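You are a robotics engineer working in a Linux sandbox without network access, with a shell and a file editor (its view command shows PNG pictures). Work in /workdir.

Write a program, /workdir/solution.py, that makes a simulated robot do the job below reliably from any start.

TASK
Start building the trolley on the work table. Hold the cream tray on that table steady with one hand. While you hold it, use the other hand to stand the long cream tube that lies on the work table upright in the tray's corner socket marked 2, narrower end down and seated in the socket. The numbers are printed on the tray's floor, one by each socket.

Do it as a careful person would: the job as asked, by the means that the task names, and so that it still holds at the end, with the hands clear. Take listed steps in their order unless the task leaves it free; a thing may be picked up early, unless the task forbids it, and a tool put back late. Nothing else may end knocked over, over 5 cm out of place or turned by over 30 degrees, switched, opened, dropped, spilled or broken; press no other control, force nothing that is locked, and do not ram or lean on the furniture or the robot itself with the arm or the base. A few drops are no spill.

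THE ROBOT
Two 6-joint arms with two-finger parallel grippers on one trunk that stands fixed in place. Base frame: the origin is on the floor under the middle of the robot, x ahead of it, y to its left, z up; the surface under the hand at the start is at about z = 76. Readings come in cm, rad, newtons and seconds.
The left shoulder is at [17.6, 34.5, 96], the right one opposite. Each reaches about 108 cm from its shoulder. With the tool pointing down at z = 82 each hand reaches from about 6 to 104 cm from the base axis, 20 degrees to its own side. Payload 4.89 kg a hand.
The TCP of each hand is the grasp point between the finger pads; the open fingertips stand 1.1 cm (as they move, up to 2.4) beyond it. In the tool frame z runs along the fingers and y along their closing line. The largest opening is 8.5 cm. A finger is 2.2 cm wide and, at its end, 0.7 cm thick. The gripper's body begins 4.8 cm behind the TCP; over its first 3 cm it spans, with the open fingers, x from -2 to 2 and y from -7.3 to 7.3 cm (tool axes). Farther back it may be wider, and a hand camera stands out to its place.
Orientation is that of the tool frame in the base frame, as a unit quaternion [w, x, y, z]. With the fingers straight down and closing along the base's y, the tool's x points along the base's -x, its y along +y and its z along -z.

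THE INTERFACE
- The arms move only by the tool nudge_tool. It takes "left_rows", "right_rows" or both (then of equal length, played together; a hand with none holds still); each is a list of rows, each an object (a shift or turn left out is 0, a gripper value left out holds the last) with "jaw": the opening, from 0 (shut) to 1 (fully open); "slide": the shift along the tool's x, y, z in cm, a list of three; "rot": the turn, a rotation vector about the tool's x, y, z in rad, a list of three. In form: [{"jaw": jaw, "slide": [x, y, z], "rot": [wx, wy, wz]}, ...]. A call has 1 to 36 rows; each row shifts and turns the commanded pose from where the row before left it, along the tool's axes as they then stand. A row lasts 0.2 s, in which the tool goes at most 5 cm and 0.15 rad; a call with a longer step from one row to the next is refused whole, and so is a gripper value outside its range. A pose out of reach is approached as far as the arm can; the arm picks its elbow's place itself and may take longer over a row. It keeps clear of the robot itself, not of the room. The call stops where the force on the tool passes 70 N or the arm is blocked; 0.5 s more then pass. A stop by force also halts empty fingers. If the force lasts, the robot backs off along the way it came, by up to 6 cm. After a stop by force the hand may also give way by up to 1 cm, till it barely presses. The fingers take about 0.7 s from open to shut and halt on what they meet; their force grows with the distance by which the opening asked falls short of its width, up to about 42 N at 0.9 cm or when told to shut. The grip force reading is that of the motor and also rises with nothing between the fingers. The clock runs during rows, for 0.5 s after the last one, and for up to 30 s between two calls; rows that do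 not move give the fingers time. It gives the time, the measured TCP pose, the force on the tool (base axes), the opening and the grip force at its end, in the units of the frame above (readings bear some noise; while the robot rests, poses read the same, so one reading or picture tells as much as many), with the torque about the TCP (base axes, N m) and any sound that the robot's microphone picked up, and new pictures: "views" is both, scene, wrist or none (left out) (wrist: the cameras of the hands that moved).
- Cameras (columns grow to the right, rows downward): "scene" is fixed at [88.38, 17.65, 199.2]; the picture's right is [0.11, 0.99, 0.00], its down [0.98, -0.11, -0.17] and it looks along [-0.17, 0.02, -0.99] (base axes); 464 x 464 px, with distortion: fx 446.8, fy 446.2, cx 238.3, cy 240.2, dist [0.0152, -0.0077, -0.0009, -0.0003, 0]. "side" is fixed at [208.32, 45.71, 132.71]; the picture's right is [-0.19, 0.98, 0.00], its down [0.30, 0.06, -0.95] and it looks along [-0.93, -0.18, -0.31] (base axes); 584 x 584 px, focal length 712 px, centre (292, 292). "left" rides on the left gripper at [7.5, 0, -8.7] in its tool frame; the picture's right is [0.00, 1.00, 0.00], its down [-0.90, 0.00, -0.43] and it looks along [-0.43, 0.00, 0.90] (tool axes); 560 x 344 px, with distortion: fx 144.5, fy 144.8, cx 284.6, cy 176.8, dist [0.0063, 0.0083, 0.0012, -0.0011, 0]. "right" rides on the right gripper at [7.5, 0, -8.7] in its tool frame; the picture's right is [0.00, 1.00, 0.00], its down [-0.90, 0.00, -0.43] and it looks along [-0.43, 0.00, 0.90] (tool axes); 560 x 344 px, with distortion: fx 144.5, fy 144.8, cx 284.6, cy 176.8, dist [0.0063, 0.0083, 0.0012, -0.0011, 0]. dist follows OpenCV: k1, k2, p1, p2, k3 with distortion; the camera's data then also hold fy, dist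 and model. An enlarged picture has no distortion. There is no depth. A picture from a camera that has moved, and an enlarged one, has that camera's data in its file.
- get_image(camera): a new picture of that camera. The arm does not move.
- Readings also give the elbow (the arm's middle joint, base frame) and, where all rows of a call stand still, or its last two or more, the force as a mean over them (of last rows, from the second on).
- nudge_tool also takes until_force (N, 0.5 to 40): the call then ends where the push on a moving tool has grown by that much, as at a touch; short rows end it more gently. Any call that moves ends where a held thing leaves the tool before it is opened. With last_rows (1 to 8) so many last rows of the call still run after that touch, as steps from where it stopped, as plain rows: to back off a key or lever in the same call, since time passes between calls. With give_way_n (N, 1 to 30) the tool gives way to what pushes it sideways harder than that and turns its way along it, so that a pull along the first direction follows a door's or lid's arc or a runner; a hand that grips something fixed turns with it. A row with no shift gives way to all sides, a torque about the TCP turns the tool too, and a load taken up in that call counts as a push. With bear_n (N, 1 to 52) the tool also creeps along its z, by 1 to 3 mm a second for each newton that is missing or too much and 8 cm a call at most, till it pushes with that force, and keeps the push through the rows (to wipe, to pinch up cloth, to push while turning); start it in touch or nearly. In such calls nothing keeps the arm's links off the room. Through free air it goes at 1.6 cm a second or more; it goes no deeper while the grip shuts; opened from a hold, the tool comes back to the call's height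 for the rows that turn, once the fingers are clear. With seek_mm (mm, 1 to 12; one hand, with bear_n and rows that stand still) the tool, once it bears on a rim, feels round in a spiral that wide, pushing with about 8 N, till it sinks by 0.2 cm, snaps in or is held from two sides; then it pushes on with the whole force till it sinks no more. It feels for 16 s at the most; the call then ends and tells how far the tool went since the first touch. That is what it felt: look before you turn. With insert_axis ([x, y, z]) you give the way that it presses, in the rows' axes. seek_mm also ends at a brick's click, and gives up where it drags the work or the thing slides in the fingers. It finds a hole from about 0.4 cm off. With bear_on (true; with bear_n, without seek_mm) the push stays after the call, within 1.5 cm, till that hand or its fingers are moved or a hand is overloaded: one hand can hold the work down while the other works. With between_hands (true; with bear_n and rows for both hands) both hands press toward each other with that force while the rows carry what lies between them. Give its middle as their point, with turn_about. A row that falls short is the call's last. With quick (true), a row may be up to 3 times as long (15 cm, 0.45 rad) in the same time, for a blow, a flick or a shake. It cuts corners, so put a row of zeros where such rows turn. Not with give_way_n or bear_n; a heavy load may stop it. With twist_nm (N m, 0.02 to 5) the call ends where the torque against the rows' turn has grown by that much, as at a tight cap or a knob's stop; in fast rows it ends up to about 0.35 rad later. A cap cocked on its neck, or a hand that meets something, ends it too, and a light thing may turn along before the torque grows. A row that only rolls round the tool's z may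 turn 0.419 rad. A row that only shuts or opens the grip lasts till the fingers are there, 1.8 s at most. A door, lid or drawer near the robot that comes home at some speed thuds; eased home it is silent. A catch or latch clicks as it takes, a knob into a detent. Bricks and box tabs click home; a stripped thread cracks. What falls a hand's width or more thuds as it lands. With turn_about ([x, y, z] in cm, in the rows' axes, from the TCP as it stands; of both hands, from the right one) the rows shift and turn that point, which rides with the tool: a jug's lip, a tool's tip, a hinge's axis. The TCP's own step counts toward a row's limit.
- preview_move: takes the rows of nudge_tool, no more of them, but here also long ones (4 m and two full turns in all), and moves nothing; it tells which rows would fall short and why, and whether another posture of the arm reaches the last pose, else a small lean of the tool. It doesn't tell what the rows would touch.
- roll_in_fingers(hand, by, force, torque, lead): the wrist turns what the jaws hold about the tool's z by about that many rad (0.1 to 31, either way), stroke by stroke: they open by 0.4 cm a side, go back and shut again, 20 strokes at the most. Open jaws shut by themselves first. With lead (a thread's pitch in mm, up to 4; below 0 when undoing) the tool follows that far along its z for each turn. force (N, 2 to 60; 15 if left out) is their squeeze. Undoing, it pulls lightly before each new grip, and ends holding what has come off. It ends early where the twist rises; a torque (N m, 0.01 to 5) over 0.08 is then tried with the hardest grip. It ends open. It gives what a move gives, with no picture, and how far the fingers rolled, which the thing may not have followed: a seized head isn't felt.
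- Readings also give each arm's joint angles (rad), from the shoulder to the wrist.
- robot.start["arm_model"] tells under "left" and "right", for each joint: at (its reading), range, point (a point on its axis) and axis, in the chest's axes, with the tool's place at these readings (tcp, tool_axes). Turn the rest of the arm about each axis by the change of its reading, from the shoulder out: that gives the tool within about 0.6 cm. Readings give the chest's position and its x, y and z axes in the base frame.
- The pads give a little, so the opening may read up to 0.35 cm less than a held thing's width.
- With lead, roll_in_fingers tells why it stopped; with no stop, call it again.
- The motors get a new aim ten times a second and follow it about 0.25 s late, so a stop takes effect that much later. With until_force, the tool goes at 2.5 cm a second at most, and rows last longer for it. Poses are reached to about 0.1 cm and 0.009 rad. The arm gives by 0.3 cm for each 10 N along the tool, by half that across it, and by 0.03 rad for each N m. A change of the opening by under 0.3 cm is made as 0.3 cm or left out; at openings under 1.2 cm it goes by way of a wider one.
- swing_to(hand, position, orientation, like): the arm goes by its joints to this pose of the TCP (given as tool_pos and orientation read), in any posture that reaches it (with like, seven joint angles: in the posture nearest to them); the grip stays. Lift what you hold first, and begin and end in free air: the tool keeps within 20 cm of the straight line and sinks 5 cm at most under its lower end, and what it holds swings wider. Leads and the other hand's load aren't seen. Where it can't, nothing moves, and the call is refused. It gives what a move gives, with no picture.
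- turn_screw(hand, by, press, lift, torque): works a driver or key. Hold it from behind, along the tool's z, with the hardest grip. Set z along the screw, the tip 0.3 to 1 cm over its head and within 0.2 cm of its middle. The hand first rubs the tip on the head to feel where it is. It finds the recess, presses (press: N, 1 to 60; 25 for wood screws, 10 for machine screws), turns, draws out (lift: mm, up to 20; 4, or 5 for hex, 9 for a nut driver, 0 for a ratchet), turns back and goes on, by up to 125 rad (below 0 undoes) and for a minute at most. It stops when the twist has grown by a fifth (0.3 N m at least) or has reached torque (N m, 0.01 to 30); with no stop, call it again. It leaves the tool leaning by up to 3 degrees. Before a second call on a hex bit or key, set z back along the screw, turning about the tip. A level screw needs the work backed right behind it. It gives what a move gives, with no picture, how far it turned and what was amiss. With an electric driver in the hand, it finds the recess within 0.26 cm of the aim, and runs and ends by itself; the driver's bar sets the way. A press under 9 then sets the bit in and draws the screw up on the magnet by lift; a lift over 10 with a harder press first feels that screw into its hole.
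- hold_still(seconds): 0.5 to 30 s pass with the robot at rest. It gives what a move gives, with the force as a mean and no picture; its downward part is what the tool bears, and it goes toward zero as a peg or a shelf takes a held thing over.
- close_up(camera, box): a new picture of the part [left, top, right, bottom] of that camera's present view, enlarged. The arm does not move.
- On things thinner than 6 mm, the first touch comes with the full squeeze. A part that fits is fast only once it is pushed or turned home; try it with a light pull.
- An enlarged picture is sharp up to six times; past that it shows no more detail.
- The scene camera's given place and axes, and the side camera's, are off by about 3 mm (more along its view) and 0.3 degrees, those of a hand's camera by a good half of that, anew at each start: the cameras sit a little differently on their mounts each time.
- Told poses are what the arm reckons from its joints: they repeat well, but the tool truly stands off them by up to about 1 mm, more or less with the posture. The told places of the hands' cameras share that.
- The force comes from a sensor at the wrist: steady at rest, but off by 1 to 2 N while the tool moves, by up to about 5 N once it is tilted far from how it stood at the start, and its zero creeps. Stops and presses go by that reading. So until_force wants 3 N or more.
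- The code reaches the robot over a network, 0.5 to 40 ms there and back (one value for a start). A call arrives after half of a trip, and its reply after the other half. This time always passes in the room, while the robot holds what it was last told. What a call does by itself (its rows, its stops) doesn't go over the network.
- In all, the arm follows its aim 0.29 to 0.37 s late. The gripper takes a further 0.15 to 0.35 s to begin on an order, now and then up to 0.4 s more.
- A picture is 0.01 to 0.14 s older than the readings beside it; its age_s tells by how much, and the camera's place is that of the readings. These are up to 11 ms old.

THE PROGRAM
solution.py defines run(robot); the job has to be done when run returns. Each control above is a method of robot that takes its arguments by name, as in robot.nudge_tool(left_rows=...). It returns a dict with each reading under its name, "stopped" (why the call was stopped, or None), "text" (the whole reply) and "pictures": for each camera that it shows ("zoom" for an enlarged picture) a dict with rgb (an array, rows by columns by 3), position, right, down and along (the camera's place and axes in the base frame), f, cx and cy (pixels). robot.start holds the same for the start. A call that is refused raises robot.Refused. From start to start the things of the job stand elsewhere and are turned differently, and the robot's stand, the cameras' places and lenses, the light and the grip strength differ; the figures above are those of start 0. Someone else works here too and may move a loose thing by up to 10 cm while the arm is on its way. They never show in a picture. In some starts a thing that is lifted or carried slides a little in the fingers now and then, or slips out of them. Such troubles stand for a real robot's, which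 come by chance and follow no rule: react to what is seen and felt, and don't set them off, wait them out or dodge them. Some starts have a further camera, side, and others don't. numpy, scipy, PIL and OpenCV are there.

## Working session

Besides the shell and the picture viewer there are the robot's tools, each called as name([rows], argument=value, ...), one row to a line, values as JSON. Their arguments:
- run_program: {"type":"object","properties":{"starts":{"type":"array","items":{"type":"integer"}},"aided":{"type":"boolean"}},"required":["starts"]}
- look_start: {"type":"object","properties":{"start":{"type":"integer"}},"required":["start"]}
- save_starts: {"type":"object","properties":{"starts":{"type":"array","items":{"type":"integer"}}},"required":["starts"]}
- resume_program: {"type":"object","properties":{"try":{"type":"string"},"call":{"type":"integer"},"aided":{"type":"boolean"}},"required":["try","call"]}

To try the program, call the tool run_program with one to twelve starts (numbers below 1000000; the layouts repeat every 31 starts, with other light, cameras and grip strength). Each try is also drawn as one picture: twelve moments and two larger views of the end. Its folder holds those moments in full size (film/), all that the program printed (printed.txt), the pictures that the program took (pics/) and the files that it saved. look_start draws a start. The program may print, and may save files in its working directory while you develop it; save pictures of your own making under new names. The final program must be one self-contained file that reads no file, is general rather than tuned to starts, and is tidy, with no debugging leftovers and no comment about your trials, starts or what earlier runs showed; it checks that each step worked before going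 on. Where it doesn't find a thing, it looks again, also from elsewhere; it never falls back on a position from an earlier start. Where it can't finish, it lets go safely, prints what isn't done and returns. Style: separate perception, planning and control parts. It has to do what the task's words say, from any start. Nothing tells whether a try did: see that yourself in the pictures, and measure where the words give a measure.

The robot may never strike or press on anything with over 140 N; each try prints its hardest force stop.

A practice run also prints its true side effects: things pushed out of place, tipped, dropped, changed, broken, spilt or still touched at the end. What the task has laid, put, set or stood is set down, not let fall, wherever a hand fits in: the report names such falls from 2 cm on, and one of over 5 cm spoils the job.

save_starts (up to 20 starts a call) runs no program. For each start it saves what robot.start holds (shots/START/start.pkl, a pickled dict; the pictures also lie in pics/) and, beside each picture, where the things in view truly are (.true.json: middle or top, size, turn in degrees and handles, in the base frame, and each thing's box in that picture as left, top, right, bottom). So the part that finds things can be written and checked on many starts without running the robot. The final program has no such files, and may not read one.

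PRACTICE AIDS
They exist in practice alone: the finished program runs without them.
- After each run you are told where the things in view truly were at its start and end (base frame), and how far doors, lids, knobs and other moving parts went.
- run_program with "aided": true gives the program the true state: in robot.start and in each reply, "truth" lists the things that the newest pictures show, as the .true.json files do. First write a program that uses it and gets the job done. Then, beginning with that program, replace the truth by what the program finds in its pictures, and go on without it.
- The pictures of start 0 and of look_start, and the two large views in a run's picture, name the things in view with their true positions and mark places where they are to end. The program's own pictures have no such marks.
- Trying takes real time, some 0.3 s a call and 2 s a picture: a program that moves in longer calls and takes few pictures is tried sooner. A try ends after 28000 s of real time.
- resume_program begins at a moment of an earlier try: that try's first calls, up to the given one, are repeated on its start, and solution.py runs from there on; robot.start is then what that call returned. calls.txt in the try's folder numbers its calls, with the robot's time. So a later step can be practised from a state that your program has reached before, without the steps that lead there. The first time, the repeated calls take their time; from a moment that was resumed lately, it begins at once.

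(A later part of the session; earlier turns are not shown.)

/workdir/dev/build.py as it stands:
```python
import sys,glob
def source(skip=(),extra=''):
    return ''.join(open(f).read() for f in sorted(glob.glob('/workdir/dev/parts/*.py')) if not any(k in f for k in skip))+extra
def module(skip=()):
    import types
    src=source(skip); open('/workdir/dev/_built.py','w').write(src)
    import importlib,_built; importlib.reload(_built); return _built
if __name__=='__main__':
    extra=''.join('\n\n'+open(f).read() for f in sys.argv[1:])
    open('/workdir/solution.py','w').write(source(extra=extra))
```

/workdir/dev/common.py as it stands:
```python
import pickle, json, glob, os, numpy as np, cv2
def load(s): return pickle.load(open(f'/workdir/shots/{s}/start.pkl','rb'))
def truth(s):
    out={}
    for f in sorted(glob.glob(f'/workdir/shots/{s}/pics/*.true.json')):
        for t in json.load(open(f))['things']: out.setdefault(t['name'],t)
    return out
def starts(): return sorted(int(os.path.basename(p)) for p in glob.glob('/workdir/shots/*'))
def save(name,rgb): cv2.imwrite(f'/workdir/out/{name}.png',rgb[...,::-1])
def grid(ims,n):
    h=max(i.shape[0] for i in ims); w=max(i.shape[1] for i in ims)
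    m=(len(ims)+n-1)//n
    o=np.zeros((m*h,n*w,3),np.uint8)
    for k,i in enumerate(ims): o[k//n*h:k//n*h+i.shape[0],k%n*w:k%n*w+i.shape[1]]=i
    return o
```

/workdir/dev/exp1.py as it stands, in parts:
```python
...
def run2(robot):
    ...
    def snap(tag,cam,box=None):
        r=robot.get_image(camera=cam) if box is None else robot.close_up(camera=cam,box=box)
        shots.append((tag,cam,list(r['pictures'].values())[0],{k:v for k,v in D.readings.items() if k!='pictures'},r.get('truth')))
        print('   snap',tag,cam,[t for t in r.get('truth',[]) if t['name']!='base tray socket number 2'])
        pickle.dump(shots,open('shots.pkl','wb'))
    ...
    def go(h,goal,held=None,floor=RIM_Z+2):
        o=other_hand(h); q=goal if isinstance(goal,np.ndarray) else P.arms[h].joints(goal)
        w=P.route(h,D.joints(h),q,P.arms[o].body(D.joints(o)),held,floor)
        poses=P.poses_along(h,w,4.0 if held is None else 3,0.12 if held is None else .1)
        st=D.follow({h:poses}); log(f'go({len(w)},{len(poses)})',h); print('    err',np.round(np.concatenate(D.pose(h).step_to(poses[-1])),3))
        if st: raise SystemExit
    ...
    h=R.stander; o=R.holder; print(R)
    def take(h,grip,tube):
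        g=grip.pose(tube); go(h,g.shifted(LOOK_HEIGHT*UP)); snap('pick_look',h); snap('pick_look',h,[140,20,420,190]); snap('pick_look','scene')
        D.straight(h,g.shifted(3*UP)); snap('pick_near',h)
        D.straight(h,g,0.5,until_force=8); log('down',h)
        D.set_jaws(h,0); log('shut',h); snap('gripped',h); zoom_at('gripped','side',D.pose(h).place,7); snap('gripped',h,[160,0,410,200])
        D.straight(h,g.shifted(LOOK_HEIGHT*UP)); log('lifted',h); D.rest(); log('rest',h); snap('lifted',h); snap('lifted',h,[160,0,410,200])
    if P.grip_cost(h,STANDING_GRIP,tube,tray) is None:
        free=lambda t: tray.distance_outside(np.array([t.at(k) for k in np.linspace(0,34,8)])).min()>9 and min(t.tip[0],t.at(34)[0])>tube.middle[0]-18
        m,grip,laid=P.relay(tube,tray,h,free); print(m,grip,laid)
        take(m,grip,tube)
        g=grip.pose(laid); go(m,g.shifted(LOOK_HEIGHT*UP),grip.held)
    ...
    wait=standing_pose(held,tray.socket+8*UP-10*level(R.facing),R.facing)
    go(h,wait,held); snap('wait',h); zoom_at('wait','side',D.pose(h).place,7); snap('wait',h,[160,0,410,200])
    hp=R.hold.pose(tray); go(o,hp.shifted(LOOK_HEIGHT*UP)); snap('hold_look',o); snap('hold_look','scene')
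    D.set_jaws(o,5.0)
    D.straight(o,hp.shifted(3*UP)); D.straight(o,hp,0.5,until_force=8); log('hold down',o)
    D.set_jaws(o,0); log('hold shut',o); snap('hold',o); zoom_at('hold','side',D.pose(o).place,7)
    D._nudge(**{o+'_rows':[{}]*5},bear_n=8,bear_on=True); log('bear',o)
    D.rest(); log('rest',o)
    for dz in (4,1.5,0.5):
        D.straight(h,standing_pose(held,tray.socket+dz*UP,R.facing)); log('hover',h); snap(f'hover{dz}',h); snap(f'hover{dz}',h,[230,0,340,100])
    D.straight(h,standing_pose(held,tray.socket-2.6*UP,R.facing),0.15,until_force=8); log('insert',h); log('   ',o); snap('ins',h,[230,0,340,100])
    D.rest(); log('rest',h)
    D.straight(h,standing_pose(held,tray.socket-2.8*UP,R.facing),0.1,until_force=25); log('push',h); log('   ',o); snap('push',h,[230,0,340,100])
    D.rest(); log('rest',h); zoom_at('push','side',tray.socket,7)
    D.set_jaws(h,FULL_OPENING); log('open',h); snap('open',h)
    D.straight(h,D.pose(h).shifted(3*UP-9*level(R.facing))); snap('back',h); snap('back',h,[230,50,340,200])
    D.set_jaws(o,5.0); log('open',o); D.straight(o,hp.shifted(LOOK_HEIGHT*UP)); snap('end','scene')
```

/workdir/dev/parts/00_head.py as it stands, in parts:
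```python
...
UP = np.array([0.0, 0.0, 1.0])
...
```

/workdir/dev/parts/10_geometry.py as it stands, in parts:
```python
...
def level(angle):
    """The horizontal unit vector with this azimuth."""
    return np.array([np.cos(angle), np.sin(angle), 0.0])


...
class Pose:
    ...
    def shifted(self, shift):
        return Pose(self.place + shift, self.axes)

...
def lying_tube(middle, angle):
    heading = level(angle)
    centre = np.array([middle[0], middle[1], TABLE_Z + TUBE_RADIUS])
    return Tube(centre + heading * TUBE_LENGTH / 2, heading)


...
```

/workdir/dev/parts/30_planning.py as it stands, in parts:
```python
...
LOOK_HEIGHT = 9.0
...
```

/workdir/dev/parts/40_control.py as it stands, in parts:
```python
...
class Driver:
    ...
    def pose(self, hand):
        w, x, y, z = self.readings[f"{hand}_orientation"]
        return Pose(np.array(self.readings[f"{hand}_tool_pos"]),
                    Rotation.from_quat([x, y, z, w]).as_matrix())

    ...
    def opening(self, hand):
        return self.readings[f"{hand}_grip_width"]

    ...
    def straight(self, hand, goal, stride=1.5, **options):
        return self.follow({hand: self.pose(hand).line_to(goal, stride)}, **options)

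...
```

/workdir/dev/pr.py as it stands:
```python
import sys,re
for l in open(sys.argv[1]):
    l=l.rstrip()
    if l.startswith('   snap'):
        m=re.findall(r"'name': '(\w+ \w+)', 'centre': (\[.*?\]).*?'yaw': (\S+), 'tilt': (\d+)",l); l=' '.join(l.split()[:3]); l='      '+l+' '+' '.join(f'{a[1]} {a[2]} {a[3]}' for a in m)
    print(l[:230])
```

```bash
cd /workdir; for s in 0 28 55; do echo == $s; python3 dev/pr.py runs/005_start$s/printed.txt | grep -v "err \[\|^  \+\[\|^  File\|^    [a-z~]" | cut -c1-175 | uniq -f3 | head -58; done
```

```text
== 0
go(2,7) t 2.1 left [41.4, 61.97, 107.89] F [-0.6, 0.0, -0.1] T [0.0, -0.09, 0.0] w 8.51 0.0 stop None []
go(2,16) t 6.0 right [41.34, -61.97, 108.01] F [-0.4, 0.6, -0.2] T [-0.08, -0.03, 0.0] w 8.51 0.2 stop None []
      snap parked scene [93.0, 37.2, 78.3] -6.0 0 [70.2, -15.1, 77.7] -124.0 90
Roles(stander='left', facing=np.float64(-0.7906911236443535), hold=Hold(local=Pose(place=array([-10.5, -25.9,  -0.7]), axes=array([[ 0.81915204,  0.        ,  0.57357644],
right Grip(from_tip=17.0, lean=np.float64(0.0), camera_to=1) Tube(tip=array([55.80007623, 11.32073905, 77.75      ]), heading=array([-0.25881905,  0.96592583,  0.        ]))
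go(2,18) t 11.1 right [70.47, -15.18, 87.78] F [-0.1, -0.3, -0.4] T [0.02, -0.03, 0.0] w 8.51 0.3 stop None []
      snap pick_look right [93.0, 37.2, 78.3] -6.0 0 [70.2, -15.1, 77.7] -124.0 90
down t 15.0 right [70.22, -15.07, 78.75] F [-0.3, 0.5, 0.2] T [-0.1, -0.05, 0.0] w 8.51 0.0 stop None []
shut t 17.2 right [70.22, -15.07, 78.76] F [-0.2, 0.9, 0.1] T [-0.16, -0.06, 0.0] w 3.44 41.3 stop None []
      snap gripped right [93.0, 37.2, 78.3] -6.0 0 [70.2, -15.1, 77.7] -124.0 90
lifted t 19.2 right [70.17, -15.18, 87.74] F [0.2, 0.4, -1.8] T [-0.08, 0.04, -0.03] w 3.44 42.0 stop None []
rest t 20.2 right [70.18, -15.17, 87.74] F [0.0, 0.1, -1.8] T [-0.04, 0.02, -0.04] w 3.44 41.9 stop None []
      snap lifted right [93.0, 37.2, 78.3] -6.0 0 [70.2, -15.1, 86.7] -124.0 90
go(2,10) t 23.0 right [60.25, -5.16, 87.81] F [0.2, -0.5, -0.6] T [0.06, 0.02, 0.0] w 3.44 42.0 stop None []
laid t 27.1 right [60.19, -5.1, 78.74] F [-0.4, 0.6, -0.1] T [-0.02, -0.05, 0.02] w 3.44 41.8 stop stopped in row 8 (right hand): the force on the tool changed by as much as w
open t 29.2 right [60.18, -5.1, 78.74] F [-0.4, 0.7, 0.1] T [-0.1, -0.05, 0.01] w 8.51 0.0 stop None []
      snap laid right [93.0, 37.2, 78.3] -6.0 0 [60.2, -5.1, 77.7] -165.0 90
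go(2,20) t 35.9 right [41.59, -61.98, 108.11] F [1.3, 0.7, 0.1] T [-0.1, 0.17, 0.0] w 8.51 0.0 stop None []
      snap laid scene [93.0, 37.2, 78.3] -6.0 0 [60.2, -5.1, 77.7] -165.0 90
go(2,22) t 41.1 left [58.91, -0.2, 87.75] F [-0.3, 0.4, 0.2] T [-0.08, -0.01, -0.03] w 8.51 0.1 stop None []
      snap pick_look left [93.0, 37.2, 78.3] -6.0 0 [60.2, -5.1, 77.7] -165.0 90
      snap pick_near left [93.0, 37.2, 78.3] -6.0 0 [60.2, 2.9, 77.8] 5.0 90
down t 44.7 left [58.93, -0.28, 78.78] F [0.1, -0.3, 0.0] T [0.0, 0.04, -0.02] w 8.51 0.0 stop None []
shut t 47.2 left [58.94, -0.29, 78.82] F [-0.2, 0.6, 3.2] T [-0.03, 0.07, 0.01] w 3.44 41.1 stop None []
      snap gripped left [93.0, 37.2, 78.3] -6.0 0 [58.2, 2.8, 77.7] 14.0 90
lifted t 49.2 left [58.95, -0.27, 87.7] F [0.2, 0.1, -0.7] T [-0.04, 0.04, -0.03] w 3.44 41.5 stop None []
rest t 50.2 left [58.95, -0.26, 87.68] F [0.3, -0.1, -0.7] T [-0.03, 0.05, -0.02] w 3.44 41.0 stop None []
      snap lifted left [93.0, 37.2, 78.3] -6.0 0 [58.1, 2.8, 86.6] 15.0 90
go(3,23) t 55.6 left [98.99, 18.52, 100.47] F [-0.3, -3.4, -2.8] T [-0.33, -0.19, 0.28] w 3.48 41.9 stop None []
      snap wait left [99.7, 45.9, 78.3] 2.0 0 [99.7, 17.8, 97.3] 106.0 2
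go(2,33) t 63.0 right [79.79, 12.54, 88.63] F [2.0, -0.8, -0.9] T [0.09, 0.12, 0.03] w 8.51 0.1 stop None []
      snap hold_look right [99.7, 46.0, 78.3] 2.0 0 [99.7, 17.8, 97.3] 106.0 1
hold down t 68.5 right [79.8, 12.56, 79.81] F [2.0, -0.5, 0.2] T [0.06, 0.23, -0.02] w 5.03 0.0 stop None []
hold shut t 70.4 right [79.8, 12.55, 79.81] F [1.7, -0.6, 0.1] T [0.07, 0.19, -0.01] w 0.0 29.5 stop None []
      snap hold right [99.7, 46.0, 78.3] 2.0 0 [99.7, 17.7, 97.3] 106.0 1
bear t 72.1 right [80.8, 12.48, 78.56] F [-1.3, -0.7, 5.8] T [0.06, 0.18, 0.02] w 0.0 30.2 stop None []
rest t 73.1 right [80.86, 12.49, 78.54] F [-1.6, 0.4, 7.4] T [0.05, 0.11, -0.01] w 0.0 30.0 stop None []
hover t 75.4 left [106.08, 11.4, 96.53] F [-0.5, -1.6, -2.6] T [-0.09, -0.21, 0.27] w 3.48 41.4 stop None []
      snap hover4 left [99.7, 46.0, 78.3] 2.0 0 [106.8, 10.6, 93.3] 106.0 1
hover t 76.8 left [105.92, 11.39, 96.15] F [-4.3, -1.0, 28.9] T [-0.41, -0.04, 0.18] w 3.44 41.7 stop None []
      snap hover1.5 left [99.7, 46.0, 78.3] 2.0 0 [106.7, 10.6, 93.0] 106.0 1
hover t 78.1 left [105.98, 11.35, 94.08] F [-4.0, 0.1, 44.4] T [-0.79, -0.34, 0.17] w 3.44 41.4 stop None []
      snap hover0.5 left [99.7, 46.0, 78.3] 2.0 0 [106.7, 10.7, 93.0] 107.0 0
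insert t 84.5 left [106.09, 11.28, 89.85] F [-0.9, -2.0, 44.8] T [-0.6, -0.29, 0.21] w 3.44 40.9 stop None []
      snap ins left [99.7, 46.0, 78.3] 2.0 0 [106.6, 10.7, 93.0] 107.0 0
rest t 85.5 left [106.09, 11.28, 89.8] F [-1.3, -2.3, 44.3] T [-0.57, -0.3, 0.26] w 3.44 39.9 stop None []
push t 86.6 left [106.11, 11.3, 89.68] F [-1.2, -4.0, 44.6] T [-0.5, -0.37, 0.22] w 3.44 40.8 stop None []
      snap push left [99.7, 46.0, 78.3] 2.0 0 [106.7, 10.7, 93.0] 107.0 0
rest t 87.7 left [106.11, 11.3, 89.64] F [-1.3, -3.5, 44.1] T [-0.53, -0.38, 0.2] w 3.44 40.5 stop None []
      snap push side [99.7, 46.0, 78.3] 2.0 0 [106.7, 10.7, 93.0] 107.0 0
open t 90.0 left [106.22, 11.34, 86.47] F [-0.2, -1.4, -2.3] T [-0.11, -0.22, 0.22] w 8.51 0.1 stop None []
      snap open left [99.7, 46.0, 78.3] 2.0 0 [106.7, 10.7, 93.0] 108.0 0
      snap back left [99.7, 46.0, 78.3] 2.0 0 [106.7, 10.8, 93.0] 108.0 0
open t 94.2 right [81.02, 12.44, 78.32] F [1.7, 0.8, 5.1] T [-0.08, 0.1, -0.03] w 5.0 0.5 stop None []
      snap end scene [99.7, 46.0, 78.3] 2.0 0 [106.7, 10.8, 93.0] 108.0 0
== 28
go(2,11) t 2.9 left [41.31, 61.98, 107.91] F [0.5, 0.8, 0.6] T [-0.11, 0.07, 0.0] w 8.53 0.1 stop None []
go(2,14) t 6.4 right [41.42, -62.01, 107.9] F [0.5, 0.2, -0.8] T [-0.04, 0.1, 0.0] w 8.53 0.1 stop None []
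      snap parked scene [90.1, 29.5, 78.3] -53.0 0 [75.2, -15.1, 77.7] -124.0 90
Roles(stander='right', facing=np.float64(0.4067969935196926), hold=Hold(local=Pose(place=array([-17.4, -19. ,  -0.7]), axes=array([[-0., -1.,  0.],
go(2,19) t 11.7 right [70.98, -12.2, 87.66] F [-1.8, 2.0, -0.1] T [-0.25, -0.23, 0.06] w 8.53 0.0 stop None []
      snap pick_look right [90.1, 29.5, 78.3] -53.0 0 [75.2, -15.1, 77.7] -124.0 90
      snap pick_near right [90.1, 29.5, 78.3] -53.0 0 [66.9, -11.7, 77.8] -112.0 90
down t 15.5 right [71.07, -12.31, 78.74] F [-0.9, 2.0, 0.2] T [-0.25, -0.11, 0.1] w 8.53 0.0 stop None []
shut t 17.8 right [71.07, -12.32, 78.74] F [-1.3, 2.4, 1.7] T [-0.26, -0.05, 0.18] w 3.48 29.9 stop None []
      snap gripped right [90.1, 29.5, 78.3] -53.0 0 [67.7, -10.1, 77.8] -124.0 90
      snap gripped side [90.1, 29.5, 78.3] -53.0 0 [67.8, -10.1, 77.7] -125.0 90
      snap gripped right [90.1, 29.5, 78.3] -53.0 0 [67.7, -10.1, 77.8] -122.0 90
lifted t 20.0 right [71.05, -12.3, 87.77] F [-1.6, 1.4, -1.0] T [-0.17, -0.17, 0.02] w 3.48 30.1 stop None []
rest t 21.0 right [71.05, -12.3, 87.76] F [-1.7, 1.6, -0.6] T [-0.2, -0.21, 0.02] w 3.48 30.0 stop None []
      snap lifted right [90.1, 29.5, 78.3] -53.0 0 [67.7, -10.1, 86.8] -105.0 90
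go(4,29) t 22.8 right [71.57, -11.86, 91.38] F [-1.6, 1.6, -1.0] T [-0.18, -0.17, 0.03] w 1.92 2.1 stop stopped in row 6 (right hand): the held thing left the tool; the comman
gave up
== 55
go(2,11) t 2.9 left [41.34, 62.01, 107.83] F [0.5, -0.3, 0.2] T [0.04, 0.06, 0.0] w 8.51 0.1 stop None []
go(2,16) t 6.8 right [41.28, -61.91, 107.94] F [0.0, 0.2, 0.4] T [-0.01, 0.0, -0.01] w 8.51 0.1 stop None []
      snap parked scene [84.3, 30.2, 78.3] 18.0 0 [75.2, -15.1, 77.7] -124.0 90
Roles(stander='left', facing=np.float64(-0.6575454348890225), hold=Hold(local=Pose(place=array([-10.5, -25.9,  -0.7]), axes=array([[-0.96592583,  0.        ,  0.25881905],
right Grip(from_tip=17.0, lean=np.float64(0.0), camera_to=1) Tube(tip=array([ 69.59992377, -31.52073905,  77.75      ]), heading=array([ 0.25881905, -0.96592583,  0.        ])
go(2,19) t 12.0 right [75.1, -15.06, 87.68] F [-0.2, -0.1, 0.5] T [0.03, -0.01, -0.02] w 8.51 0.1 stop None []
      snap pick_look right [84.3, 30.2, 78.3] 18.0 0 [75.2, -15.1, 77.7] -124.0 90
      snap pick_near right [84.3, 30.2, 78.3] 18.0 0 [72.9, -24.2, 77.8] -39.0 90
down t 15.8 right [75.26, -15.12, 78.69] F [0.5, 0.5, 0.5] T [-0.07, 0.08, 0.0] w 8.51 0.1 stop None []
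shut t 18.1 right [75.26, -15.12, 78.7] F [0.1, 0.3, 0.3] T [-0.05, 0.03, -0.01] w 0.0 32.9 stop None []
      snap gripped right [84.3, 30.2, 78.3] 18.0 0 [72.9, -24.2, 77.8] -39.0 90
lifted t 20.3 right [75.18, -15.05, 87.75] F [0.0, 0.2, 0.0] T [-0.03, 0.02, -0.02] w 0.0 32.2 stop None []
rest t 21.3 right [75.18, -15.05, 87.72] F [0.0, 0.5, 0.0] T [-0.07, 0.01, -0.02] w 0.0 31.9 stop None []
      snap lifted right [84.3, 30.2, 78.3] 18.0 0 [72.9, -24.2, 77.8] -39.0 90
go(2,27) t 27.5 right [65.17, -15.1, 87.78] F [0.1, 0.4, 0.4] T [-0.03, 0.01, -0.01] w 0.0 32.3 stop None []
laid t 31.8 right [65.2, -15.07, 78.37] F [0.2, -0.2, 1.3] T [0.04, 0.04, -0.01] w 0.0 32.5 stop stopped in row 8 (right hand): the force on the tool changed by as much as was
open t 34.1 right [65.2, -15.07, 78.38] F [-0.4, -0.2, 0.5] T [0.04, -0.04, -0.02] w 8.51 0.0 stop None []
      snap laid right [84.3, 30.2, 78.3] 18.0 0 [72.9, -24.2, 77.8] -39.0 90
go(2,22) t 41.3 right [41.43, -62.14, 107.81] F [-0.2, -0.2, 0.2] T [0.03, -0.01, -0.02] w 8.51 0.0 stop None []
      snap laid scene [84.3, 30.2, 78.3] 18.0 0 [72.9, -24.2, 77.8] -39.0 90
Traceback (most recent call last):
TypeError: 'NoneType' object is not subscriptable
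```

```bash
cd /workdir/dev; python3 -c "
from common import *
ims=[]
for s in (0,28):
    sh=pickle.load(open(f'/workdir/runs/005_start{s}/shots.pkl','rb'))
    for i,x in enumerate(sh):
        if x[1]=='side': print(s,i,x[0]); ims.append(cv2.resize(np.uint8(255*(x[2]['rgb']/255)**0.6),(500,500)))
save('z',grid(ims,3))
"
```

```text
0 6 gripped
0 17 gripped
0 22 wait
0 27 hold
0 36 push
28 6 gripped
```

View /workdir/out/z.png

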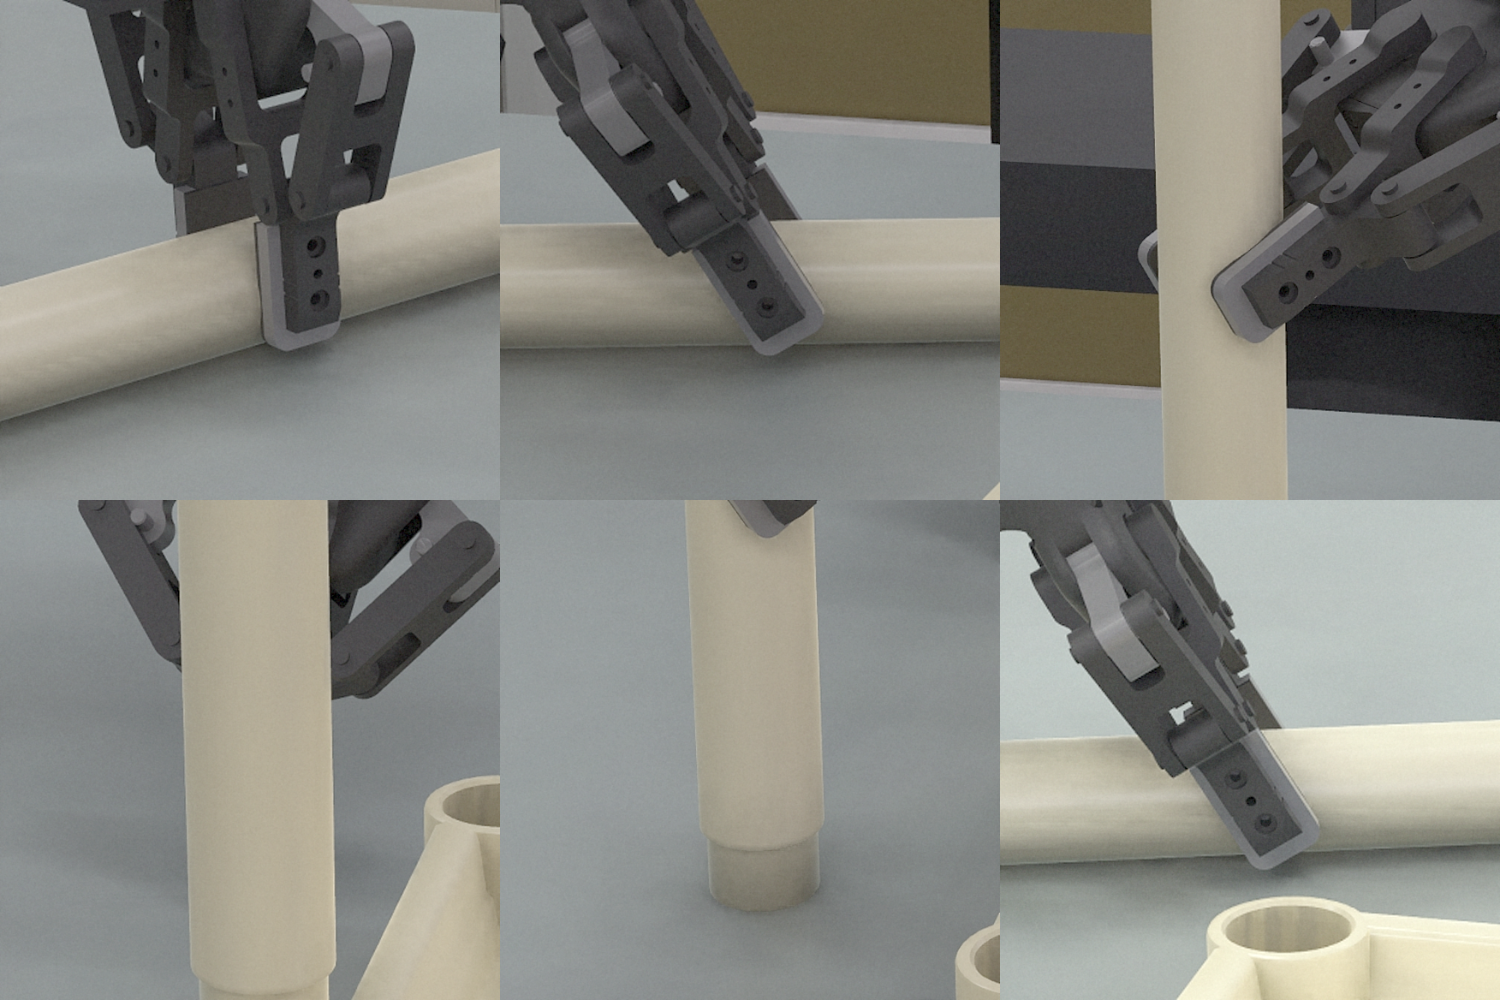

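```bash
cd /workdir/dev; python3 - <<'E'
s=open('exp1.py').read()
a=s.index("    def take(h,grip,tube):"); b=s.index("        D.straight(h,g,0.5,until_force=8)")
s=s[:a]+"""    def take(h,grip,tube):
        for k in range(3):
            g=grip.pose(tube); go(h,g.shifted(LOOK_HEIGHT*UP)); snap('pick_look',h)
            D.straight(h,g.shifted(3*UP)); snap('pick_near',h)
            t={x['name']:x for x in shots[-1][4]}['trolley post']
            if np.linalg.norm(np.array(t['centre'])-tube.middle)<0.5: break
            y=np.radians(t['yaw']-90)
            if level(y)@tube.heading<0: y+=np.pi
            tube=lying_tube(t['centre'],y); D.straight(h,g.shifted(LOOK_HEIGHT*UP))
"""+s[b:]
s=s.replace("    for dz in (4,1.5,0.5):","    if D.opening(h)<3: raise SystemExit\n    for dz in (4,1.5,0.5):")
open('exp1.py','w').write(s)
E
python3 build.py exp1.py
```

```text
(no output)
```

run_program(starts=[12,20,26], aided=true)

```text
start 12: the program ran to its end; ended at 40 s after 31 calls; force stops 0; side effects: tray bottom is still touched; picture: runs/006_start12/film.png
truly, at the start (base frame, cm): base tray middle [75.8, 35.6, 78.3], turned -65.0 degrees; trolley post middle [75.2, -15.1, 77.7], turned -124.0 degrees; base tray socket number 2 top [59.9, 10.2, 78.5], turned -65.0 degrees
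truly, at the end (base frame, cm): base tray middle [75.8, 35.6, 78.3], turned -65.0 degrees; trolley post middle [75.0, -15.0, 77.8], turned -124.0 degrees; base tray socket number 2 top [59.9, 10.2, 78.5], turned -65.0 degrees
[76.0, 80.5]}, {'name': 'trolley post', 'centre': [75.0, -15.0, 77.8], 'size': [3.5, 3.5, 34.0], 'yaw': -124.0, 'tilt': 90, 'foot_top_z': [75.8, 79.8]}]
   snap wait side [{'name': 'base tray', 'centre': [75.8, 35.6, 78.3], 'size': [37.2, 54.2, 4.5], 'yaw': -65.0, 'tilt': 0, 'foot_top_z': [76.0, 80.5]}, {'name': 'trolley post', 'centre': [75.0, -15.0, 77.8], 'size': [3.5, 3.5, 34.0], 'yaw': -124.0, 'tilt': 90, 'foot_top_z': [75.8, 79.8]}]
   snap wait right [{'name': 'base tray', 'centre': [75.8, 35.6, 78.3], 'size': [37.2, 54.2, 4.5], 'yaw': -65.0, 'tilt': 0, 'foot_top_z': [76.0, 80.5]}, {'name': 'trolley post', 'centre': [75.0, -15.0, 77.8], 'size': [3.5, 3.5, 34.0], 'yaw': -124.0, 'tilt': 90, 'foot_top_z': [75.8, 79.8]}]
go(2,10) t 30.3 left [51.2, 43.27, 88.76] F [0.5, 0.4, -0.2] T [-0.07, 0.08, 0.01] w 8.52 0.0 stop None []
    err [-0.054  0.052 -0.04   0.002  0.     0.003]
   snap hold_look left [{'name': 'base tray', 'centre': [75.8, 35.6, 78.3], 'size': [37.2, 54.2, 4.5], 'yaw': -65.0, 'tilt': 0, 'foot_top_z': [76.0, 80.5]}, {'name': 'trolley post', 'centre': [75.0, -15.0, 77.8], 'size': [3.5, 3.5, 34.0], 'yaw': -124.0, 'tilt': 90, 'foot_top_z': [75.8, 79.8]}]
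   snap hold_look scene [{'name': 'base tray', 'centre': [75.8, 35.6, 78.3], 'size': [37.2, 54.2, 4.5], 'yaw': -65.0, 'tilt': 0, 'foot_top_z': [76.0, 80.5]}, {'name': 'trolley post', 'centre': [75.0, -15.0, 77.8], 'size': [3.5, 3.5, 34.0], 'yaw': -124.0, 'tilt': 90, 'foot_top_z': [75.8, 79.8]}]
hold down t 35.5 left [51.25, 43.32, 79.89] F [0.5, 0.0, 0.5] T [-0.01, 0.06, 0.01] w 5.04 0.1 stop None []
hold shut t 37.3 left [51.25, 43.29, 79.9] F [-0.3, 0.6, 0.7] T [-0.14, -0.13, -0.02] w 1.8 25.0 stop None []
   snap hold left [{'name': 'base tray', 'centre': [75.8, 35.6, 78.3], 'size': [37.2, 54.2, 4.5], 'yaw': -65.0, 'tilt': 0, 'foot_top_z': [76.0, 80.5]}, {'name': 'trolley post', 'centre': [75.0, -15.0, 77.8], 'size': [3.5, 3.5, 34.0], 'yaw': -124.0, 'tilt': 90, 'foot_top_z': [75.8, 79.8]}]
   snap hold side [{'name': 'base tray', 'centre': [75.8, 35.6, 78.3], 'size': [37.2, 54.2, 4.5], 'yaw': -65.0, 'tilt': 0, 'foot_top_z': [76.0, 80.5]}, {'name': 'trolley post', 'centre': [75.0, -15.0, 77.8], 'size': [3.5, 3.5, 34.0], 'yaw': -124.0, 'tilt': 90, 'foot_top_z': [75.8, 79.8]}]
bear t 39.0 left [51.25, 43.29, 79.9] F [-1.1, 0.5, 4.0] T [-0.09, -0.46, -0.13] w 1.8 24.7 stop None []
rest t 40.0 left [51.24, 43.28, 79.9] F [-2.3, 0.2, 7.3] T [-0.19, -0.15, -0.14] w 1.8 24.9 stop None []
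gave up

start 20: the program ran to its end; ended at 42 s after 31 calls; force stops 0; side effects: tray bottom is still touched; picture: runs/006_start20/film.png
truly, at the start (base frame, cm): base tray middle [87.9, 31.5, 78.3], turned -40.0 degrees; trolley post middle [80.2, -15.1, 77.7], turned -124.0 degrees; base tray socket number 2 top [84.6, 1.7, 78.5], turned -40.0 degrees
truly, at the end (base frame, cm): base tray middle [87.7, 31.6, 78.3], turned -40.0 degrees; trolley post middle [80.2, -15.0, 77.8], turned -124.0 degrees; base tray socket number 2 top [84.3, 1.8, 78.5], turned -40.0 degrees
: [76.0, 80.5]}, {'name': 'trolley post', 'centre': [80.2, -15.0, 77.8], 'size': [3.5, 3.5, 34.0], 'yaw': -124.0, 'tilt': 90, 'foot_top_z': [75.8, 79.8]}]
   snap wait side [{'name': 'base tray', 'centre': [87.9, 31.5, 78.3], 'size': [37.2, 54.2, 4.5], 'yaw': -40.0, 'tilt': 0, 'foot_top_z': [76.0, 80.5]}, {'name': 'trolley post', 'centre': [80.2, -15.0, 77.8], 'size': [3.5, 3.5, 34.0], 'yaw': -124.0, 'tilt': 90, 'foot_top_z': [75.8, 79.8]}]
   snap wait right [{'name': 'base tray', 'centre': [87.9, 31.5, 78.3], 'size': [37.2, 54.2, 4.5], 'yaw': -40.0, 'tilt': 0, 'foot_top_z': [76.0, 80.5]}, {'name': 'trolley post', 'centre': [80.2, -15.0, 77.8], 'size': [3.5, 3.5, 34.0], 'yaw': -124.0, 'tilt': 90, 'foot_top_z': [75.8, 79.8]}]
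go(2,14) t 31.3 left [62.37, 28.08, 88.77] F [0.3, 0.1, -0.4] T [-0.02, 0.05, 0.01] w 8.51 0.0 stop None []
    err [-0.03   0.041 -0.03   0.005 -0.002  0.001]
   snap hold_look left [{'name': 'base tray', 'centre': [87.9, 31.5, 78.3], 'size': [37.2, 54.2, 4.5], 'yaw': -40.0, 'tilt': 0, 'foot_top_z': [76.0, 80.5]}, {'name': 'trolley post', 'centre': [80.2, -15.0, 77.8], 'size': [3.5, 3.5, 34.0], 'yaw': -124.0, 'tilt': 90, 'foot_top_z': [75.8, 79.8]}]
   snap hold_look scene [{'name': 'base tray', 'centre': [87.9, 31.5, 78.3], 'size': [37.2, 54.2, 4.5], 'yaw': -40.0, 'tilt': 0, 'foot_top_z': [76.0, 80.5]}, {'name': 'trolley post', 'centre': [80.2, -15.0, 77.8], 'size': [3.5, 3.5, 34.0], 'yaw': -124.0, 'tilt': 90, 'foot_top_z': [75.8, 79.8]}]
hold down t 36.9 left [62.33, 28.1, 79.76] F [0.2, -0.4, 0.1] T [0.07, 0.02, 0.01] w 5.04 0.0 stop None []
hold shut t 38.7 left [62.37, 28.1, 79.81] F [-0.1, 0.1, 0.3] T [-0.14, -0.39, 0.15] w 1.8 32.8 stop None []
   snap hold left [{'name': 'base tray', 'centre': [87.7, 31.6, 78.3], 'size': [37.2, 54.2, 4.5], 'yaw': -40.0, 'tilt': 0, 'foot_top_z': [76.0, 80.5]}, {'name': 'trolley post', 'centre': [80.2, -15.0, 77.8], 'size': [3.5, 3.5, 34.0], 'yaw': -124.0, 'tilt': 90, 'foot_top_z': [75.8, 79.8]}]
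   snap hold side [{'name': 'base tray', 'centre': [87.7, 31.6, 78.3], 'size': [37.2, 54.2, 4.5], 'yaw': -40.0, 'tilt': 0, 'foot_top_z': [76.0, 80.5]}, {'name': 'trolley post', 'centre': [80.2, -15.0, 77.8], 'size': [3.5, 3.5, 34.0], 'yaw': -124.0, 'tilt': 90, 'foot_top_z': [75.8, 79.8]}]
bear t 40.5 left [62.37, 28.1, 79.81] F [-2.3, 0.4, 7.4] T [-0.12, -0.19, -0.01] w 1.8 32.6 stop None []
rest t 41.5 left [62.37, 28.1, 79.81] F [-2.5, 0.2, 6.6] T [0.01, -0.37, -0.11] w 1.8 33.1 stop None []
gave up

start 26: the program ran to its end; ended at 60 s after 55 calls; force stops 0; side effects: none; picture: runs/006_start26/film.png
truly, at the start (base frame, cm): base tray middle [83.3, 32.8, 78.3], turned -77.0 degrees; trolley post middle [70.2, -10.1, 77.7], turned -124.0 degrees; base tray socket number 2 top [62.6, 11.1, 78.5], turned -77.0 degrees
truly, at the end (base frame, cm): base tray middle [83.3, 32.9, 78.3], turned -77.0 degrees; trolley post middle [63.0, 14.7, 96.2], turned 44.0 degrees; base tray socket number 2 top [62.5, 11.4, 78.5], turned -77.0 degrees
 far along as the tool got"]
    t 50.5 left [60.85, 45.46, 79.75] F [-0.3, 1.5, 5.5] T [-0.46, -0.39, -0.01] w 1.84 29.4 stop stopped in row 16 (right hand): the force on the tool changed by as much as was asked; the commanded pose now lies on the row's line, as far along as the tool got ["stopped in row 16 (right hand): the force on the tool changed by as much as was asked; the commanded pose now lies on the row's line, as far along as the tool got"]
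   snap push right [{'name': 'base tray', 'centre': [83.3, 32.9, 78.3], 'size': [37.2, 54.2, 4.5], 'yaw': -77.0, 'tilt': 0, 'foot_top_z': [76.0, 80.5]}, {'name': 'trolley post', 'centre': [62.7, 11.3, 97.5], 'size': [3.5, 3.5, 34.0], 'yaw': 27.0, 'tilt': 1, 'foot_top_z': [80.5, 114.5]}]
rest t 51.5 right [61.84, 10.58, 92.52] F [0.4, 1.1, 4.1] T [-0.17, 0.07, -0.04] w 3.44 29.7 stop None []
   snap push side [{'name': 'base tray', 'centre': [83.3, 32.9, 78.3], 'size': [37.2, 54.2, 4.5], 'yaw': -77.0, 'tilt': 0, 'foot_top_z': [76.0, 80.5]}, {'name': 'trolley post', 'centre': [62.8, 11.3, 97.5], 'size': [3.5, 3.5, 34.0], 'yaw': 27.0, 'tilt': 1, 'foot_top_z': [80.5, 114.5]}]
open t 54.0 right [61.81, 10.55, 92.49] F [-0.4, 1.0, 1.0] T [-0.18, 0.18, -0.08] w 8.53 0.2 stop None []
   snap open right [{'name': 'base tray', 'centre': [83.3, 32.9, 78.3], 'size': [37.2, 54.2, 4.5], 'yaw': -77.0, 'tilt': 0, 'foot_top_z': [76.0, 80.5]}, {'name': 'trolley post', 'centre': [63.0, 14.7, 96.2], 'size': [3.5, 3.5, 34.0], 'yaw': 44.0, 'tilt': 12, 'foot_top_z': [79.0, 113.3]}]
   snap back right [{'name': 'base tray', 'centre': [83.3, 32.9, 78.3], 'size': [37.2, 54.2, 4.5], 'yaw': -77.0, 'tilt': 0, 'foot_top_z': [76.0, 80.5]}, {'name': 'trolley post', 'centre': [63.0, 14.7, 96.2], 'size': [3.5, 3.5, 34.0], 'yaw': 44.0, 'tilt': 12, 'foot_top_z': [79.0, 113.3]}]
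   snap back right [{'name': 'base tray', 'centre': [83.3, 32.9, 78.3], 'size': [37.2, 54.2, 4.5], 'yaw': -77.0, 'tilt': 0, 'foot_top_z': [76.0, 80.5]}, {'name': 'trolley post', 'centre': [63.0, 14.7, 96.2], 'size': [3.5, 3.5, 34.0], 'yaw': 44.0, 'tilt': 12, 'foot_top_z': [79.0, 113.3]}]
open t 57.8 left [60.87, 45.43, 79.47] F [0.7, 0.6, 0.4] T [-0.1, 0.11, 0.02] w 5.0 0.0 stop None []
   snap end scene [{'name': 'base tray', 'centre': [83.3, 32.9, 78.3], 'size': [37.2, 54.2, 4.5], 'yaw': -77.0, 'tilt': 0, 'foot_top_z': [76.0, 80.5]}, {'name': 'trolley post', 'centre': [63.0, 14.7, 96.2], 'size': [3.5, 3.5, 34.0], 'yaw': 44.0, 'tilt': 12, 'foot_top_z': [79.0, 113.3]}]
```

```bash
cd /workdir; for s in 12 20; do echo == $s; python3 dev/pr.py runs/006_start$s/printed.txt | grep -v "err \[\|^  \+\[\|^  File\|^    [a-z~]" | cut -c1-175 | uniq -f3 | sed -n '5,16p'; done;  python3 dev/pr.py runs/006_start26/printed.txt | grep -v "err \[\|^  \+\[\|^  File\|^    [a-z~]" | cut -c1-150 | uniq -f3 | sed -n '5,30p'; cd dev;  python3 -c "
from common import *
ims=[]
sh=pickle.load(open(f'/workdir/runs/006_start26/shots.pkl','rb'))
for i,x in enumerate(sh):
    if x[0] in('wait','hold_look','hover4','hover1.5','hover0.5','ins') and x[1] in('left','right') or (x[0],x[1]) in(('hold','side'),('push','side')): print(i,x[0],x[1]); ims.append(x[2]['rgb'] if x[1]!='side' else cv2.resize(x[2]['rgb'],(344,344)))
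save('z',grid(ims,3))
"
```

```text
== 12
go(2,19) t 12.3 right [71.12, -12.34, 87.75] F [-0.1, 0.5, -0.3] T [-0.06, -0.06, 0.07] w 8.52 0.1 stop None []
      snap pick_look right [75.8, 35.6, 78.3] -65.0 0 [75.2, -15.1, 77.7] -124.0 90
down t 16.0 right [71.03, -12.29, 78.81] F [-0.2, 0.3, 0.5] T [-0.06, -0.1, 0.07] w 8.52 0.1 stop None []
shut t 18.3 right [71.03, -12.28, 78.83] F [-0.5, 0.5, 1.0] T [-0.08, -0.12, 0.09] w 3.45 25.1 stop None []
      snap gripped right [75.8, 35.6, 78.3] -65.0 0 [75.2, -15.1, 77.7] -124.0 90
lifted t 19.8 right [71.05, -12.26, 85.95] F [-1.0, 1.0, 0.6] T [-0.15, -0.19, 0.07] w 0.0 20.3 stop stopped in row 5 (right hand): the held thing left the tool; the commanded
rest t 20.8 right [71.04, -12.27, 85.94] F [-1.1, 1.2, 0.2] T [-0.17, -0.18, 0.08] w 0.0 20.7 stop None []
      snap lifted right [75.8, 35.6, 78.3] -65.0 0 [75.0, -15.0, 77.8] -124.0 90
go(4,30) t 27.6 right [51.26, 3.53, 100.51] F [0.1, 0.0, 1.0] T [-0.11, 0.23, -0.02] w 0.0 20.1 stop None []
      snap wait right [75.8, 35.6, 78.3] -65.0 0 [75.0, -15.0, 77.8] -124.0 90
go(2,10) t 30.3 left [51.2, 43.27, 88.76] F [0.5, 0.4, -0.2] T [-0.07, 0.08, 0.01] w 8.52 0.0 stop None []
      snap hold_look left [75.8, 35.6, 78.3] -65.0 0 [75.0, -15.0, 77.8] -124.0 90
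== 20
go(2,20) t 12.2 right [75.92, -12.26, 87.56] F [-1.1, 0.9, 0.1] T [-0.1, -0.15, -0.04] w 8.51 0.0 stop None []
      snap pick_look right [87.9, 31.5, 78.3] -40.0 0 [80.2, -15.1, 77.7] -124.0 90
down t 15.9 right [76.07, -12.33, 78.75] F [-0.7, 0.8, -0.1] T [-0.07, -0.06, -0.05] w 8.51 0.0 stop None []
shut t 18.2 right [76.07, -12.34, 78.77] F [-0.9, 0.2, 0.4] T [-0.06, -0.15, -0.07] w 3.43 32.8 stop None []
      snap gripped right [87.9, 31.5, 78.3] -40.0 0 [80.2, -15.1, 77.7] -124.0 90
      snap gripped right [87.9, 31.5, 78.3] -40.0 0 [80.2, -15.1, 77.8] -124.0 90
lifted t 20.0 right [76.08, -12.23, 87.46] F [-1.0, 0.5, 0.4] T [-0.07, -0.13, -0.07] w 0.0 26.6 stop stopped in row 6 (right hand): the held thing left the tool; the commande
rest t 21.1 right [76.08, -12.23, 87.47] F [-0.9, 0.5, 0.1] T [-0.05, -0.12, -0.06] w 0.0 27.0 stop None []
      snap lifted right [87.9, 31.5, 78.3] -40.0 0 [80.2, -15.0, 77.8] -124.0 90
go(4,29) t 27.7 right [74.26, -2.38, 100.42] F [0.1, 0.9, 1.7] T [-0.03, 0.29, -0.05] w 0.0 26.5 stop None []
      snap wait right [87.9, 31.5, 78.3] -40.0 0 [80.2, -15.0, 77.8] -124.0 90
go(2,14) t 31.3 left [62.37, 28.08, 88.77] F [0.3, 0.1, -0.4] T [-0.02, 0.05, 0.01] w 8.51 0.0 stop None []
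go(2,20) t 12.0 right [65.96, -7.35, 87.42] F [-1.5, 0.2, -1.6] T [0.04, -0.11, -0.08] w 8.53 0.1 stop None []
      snap pick_look right [83.3, 32.8, 78.3] -77.0 0 [70.2, -10.1, 77.7] -124.0 90
down t 15.6 right [66.07, -7.34, 78.74] F [-0.6, 0.7, -1.1] T [-0.03, -0.01, -0.01] w 8.53 0.1 stop None []
shut t 17.7 right [66.08, -7.34, 78.77] F [-1.4, 0.6, -1.0] T [-0.05, -0.09, -0.04] w 3.44 29.5 stop None []
      snap gripped right [83.3, 32.8, 78.3] -77.0 0 [70.2, -10.1, 77.7] -124.0 90
lifted t 19.6 right [65.99, -7.26, 87.72] F [-0.4, 0.5, -2.2] T [0.03, 0.06, -0.03] w 3.44 30.3 stop None []
rest t 20.6 right [66.01, -7.25, 87.71] F [-0.3, 0.0, -2.4] T [0.11, 0.1, -0.07] w 3.44 29.3 stop None []
      snap lifted right [83.3, 32.8, 78.3] -77.0 0 [70.1, -10.0, 86.6] -126.0 90
go(3,24) t 26.1 right [53.83, 4.65, 100.47] F [0.0, 1.2, -0.5] T [-0.12, 0.14, -0.08] w 3.44 29.6 stop None []
      snap wait right [83.3, 32.8, 78.3] -77.0 0 [54.7, 5.3, 105.4] 27.0 0
go(2,11) t 29.1 left [60.88, 45.54, 88.87] F [1.4, 1.1, 0.7] T [-0.18, 0.22, 0.03] w 8.53 0.0 stop None []
      snap hold_look left [83.3, 32.8, 78.3] -77.0 0 [54.7, 5.3, 105.4] 27.0 0
hold down t 34.7 left [60.84, 45.44, 79.76] F [0.5, 1.4, 0.3] T [-0.19, 0.09, 0.03] w 5.04 0.0 stop None []
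hold shut t 36.6 left [60.84, 45.42, 79.77] F [1.1, 0.5, 1.0] T [-0.42, -0.08, -0.12] w 1.8 29.7 stop None []
      snap hold left [83.3, 32.9, 78.3] -77.0 0 [54.7, 5.3, 105.4] 27.0 0
bear t 38.3 left [60.84, 45.45, 79.77] F [-0.7, -1.6, 9.4] T [-0.49, 0.18, -0.1] w 1.8 30.1 stop None []
rest t 39.3 left [60.84, 45.46, 79.77] F [-0.3, -1.4, 9.1] T [-0.51, 0.19, -0.09] w 1.8 30.1 stop None []
hover t 41.6 right [61.85, 10.47, 96.48] F [0.2, 1.0, 0.4] T [-0.2, 0.23, -0.02] w 3.44 30.2 stop None []
      snap hover4 right [83.3, 32.9, 78.3] -77.0 0 [62.7, 11.1, 101.4] 27.0 0
hover t 42.7 right [61.84, 10.45, 94.07] F [-0.4, 0.5, 0.0] T [-0.12, 0.14, -0.02] w 3.44 29.6 stop None []
      snap hover1.5 right [83.3, 32.9, 78.3] -77.0 0 [62.7, 11.1, 99.0] 27.0 0
hover t 43.6 right [61.85, 10.61, 92.95] F [-0.3, 0.2, -0.3] T [-0.09, 0.13, 0.03] w 3.44 29.4 stop None []
      snap hover0.5 right [83.3, 32.9, 78.3] -77.0 0 [62.7, 11.3, 97.9] 27.0 1
insert t 45.7 right [61.81, 10.55, 92.53] F [-1.0, 0.6, 1.3] T [-0.16, 0.21, -0.06] w 3.44 29.7 stop stopped in row 7 (right hand): the force on the t
      snap ins right [83.3, 32.9, 78.3] -77.0 0 [62.7, 11.2, 97.5] 27.0 0
rest t 46.7 right [61.82, 10.55, 92.53] F [-0.7, 0.8, 0.6] T [-0.15, 0.17, -0.07] w 3.44 29.7 stop None []
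8 wait right
10 wait right
11 hold_look left
14 hold side
15 hover4 right
16 hover4 right
17 hover1.5 right
18 hover1.5 right
19 hover0.5 right
20 hover0.5 right
21 ins right
23 push side
```

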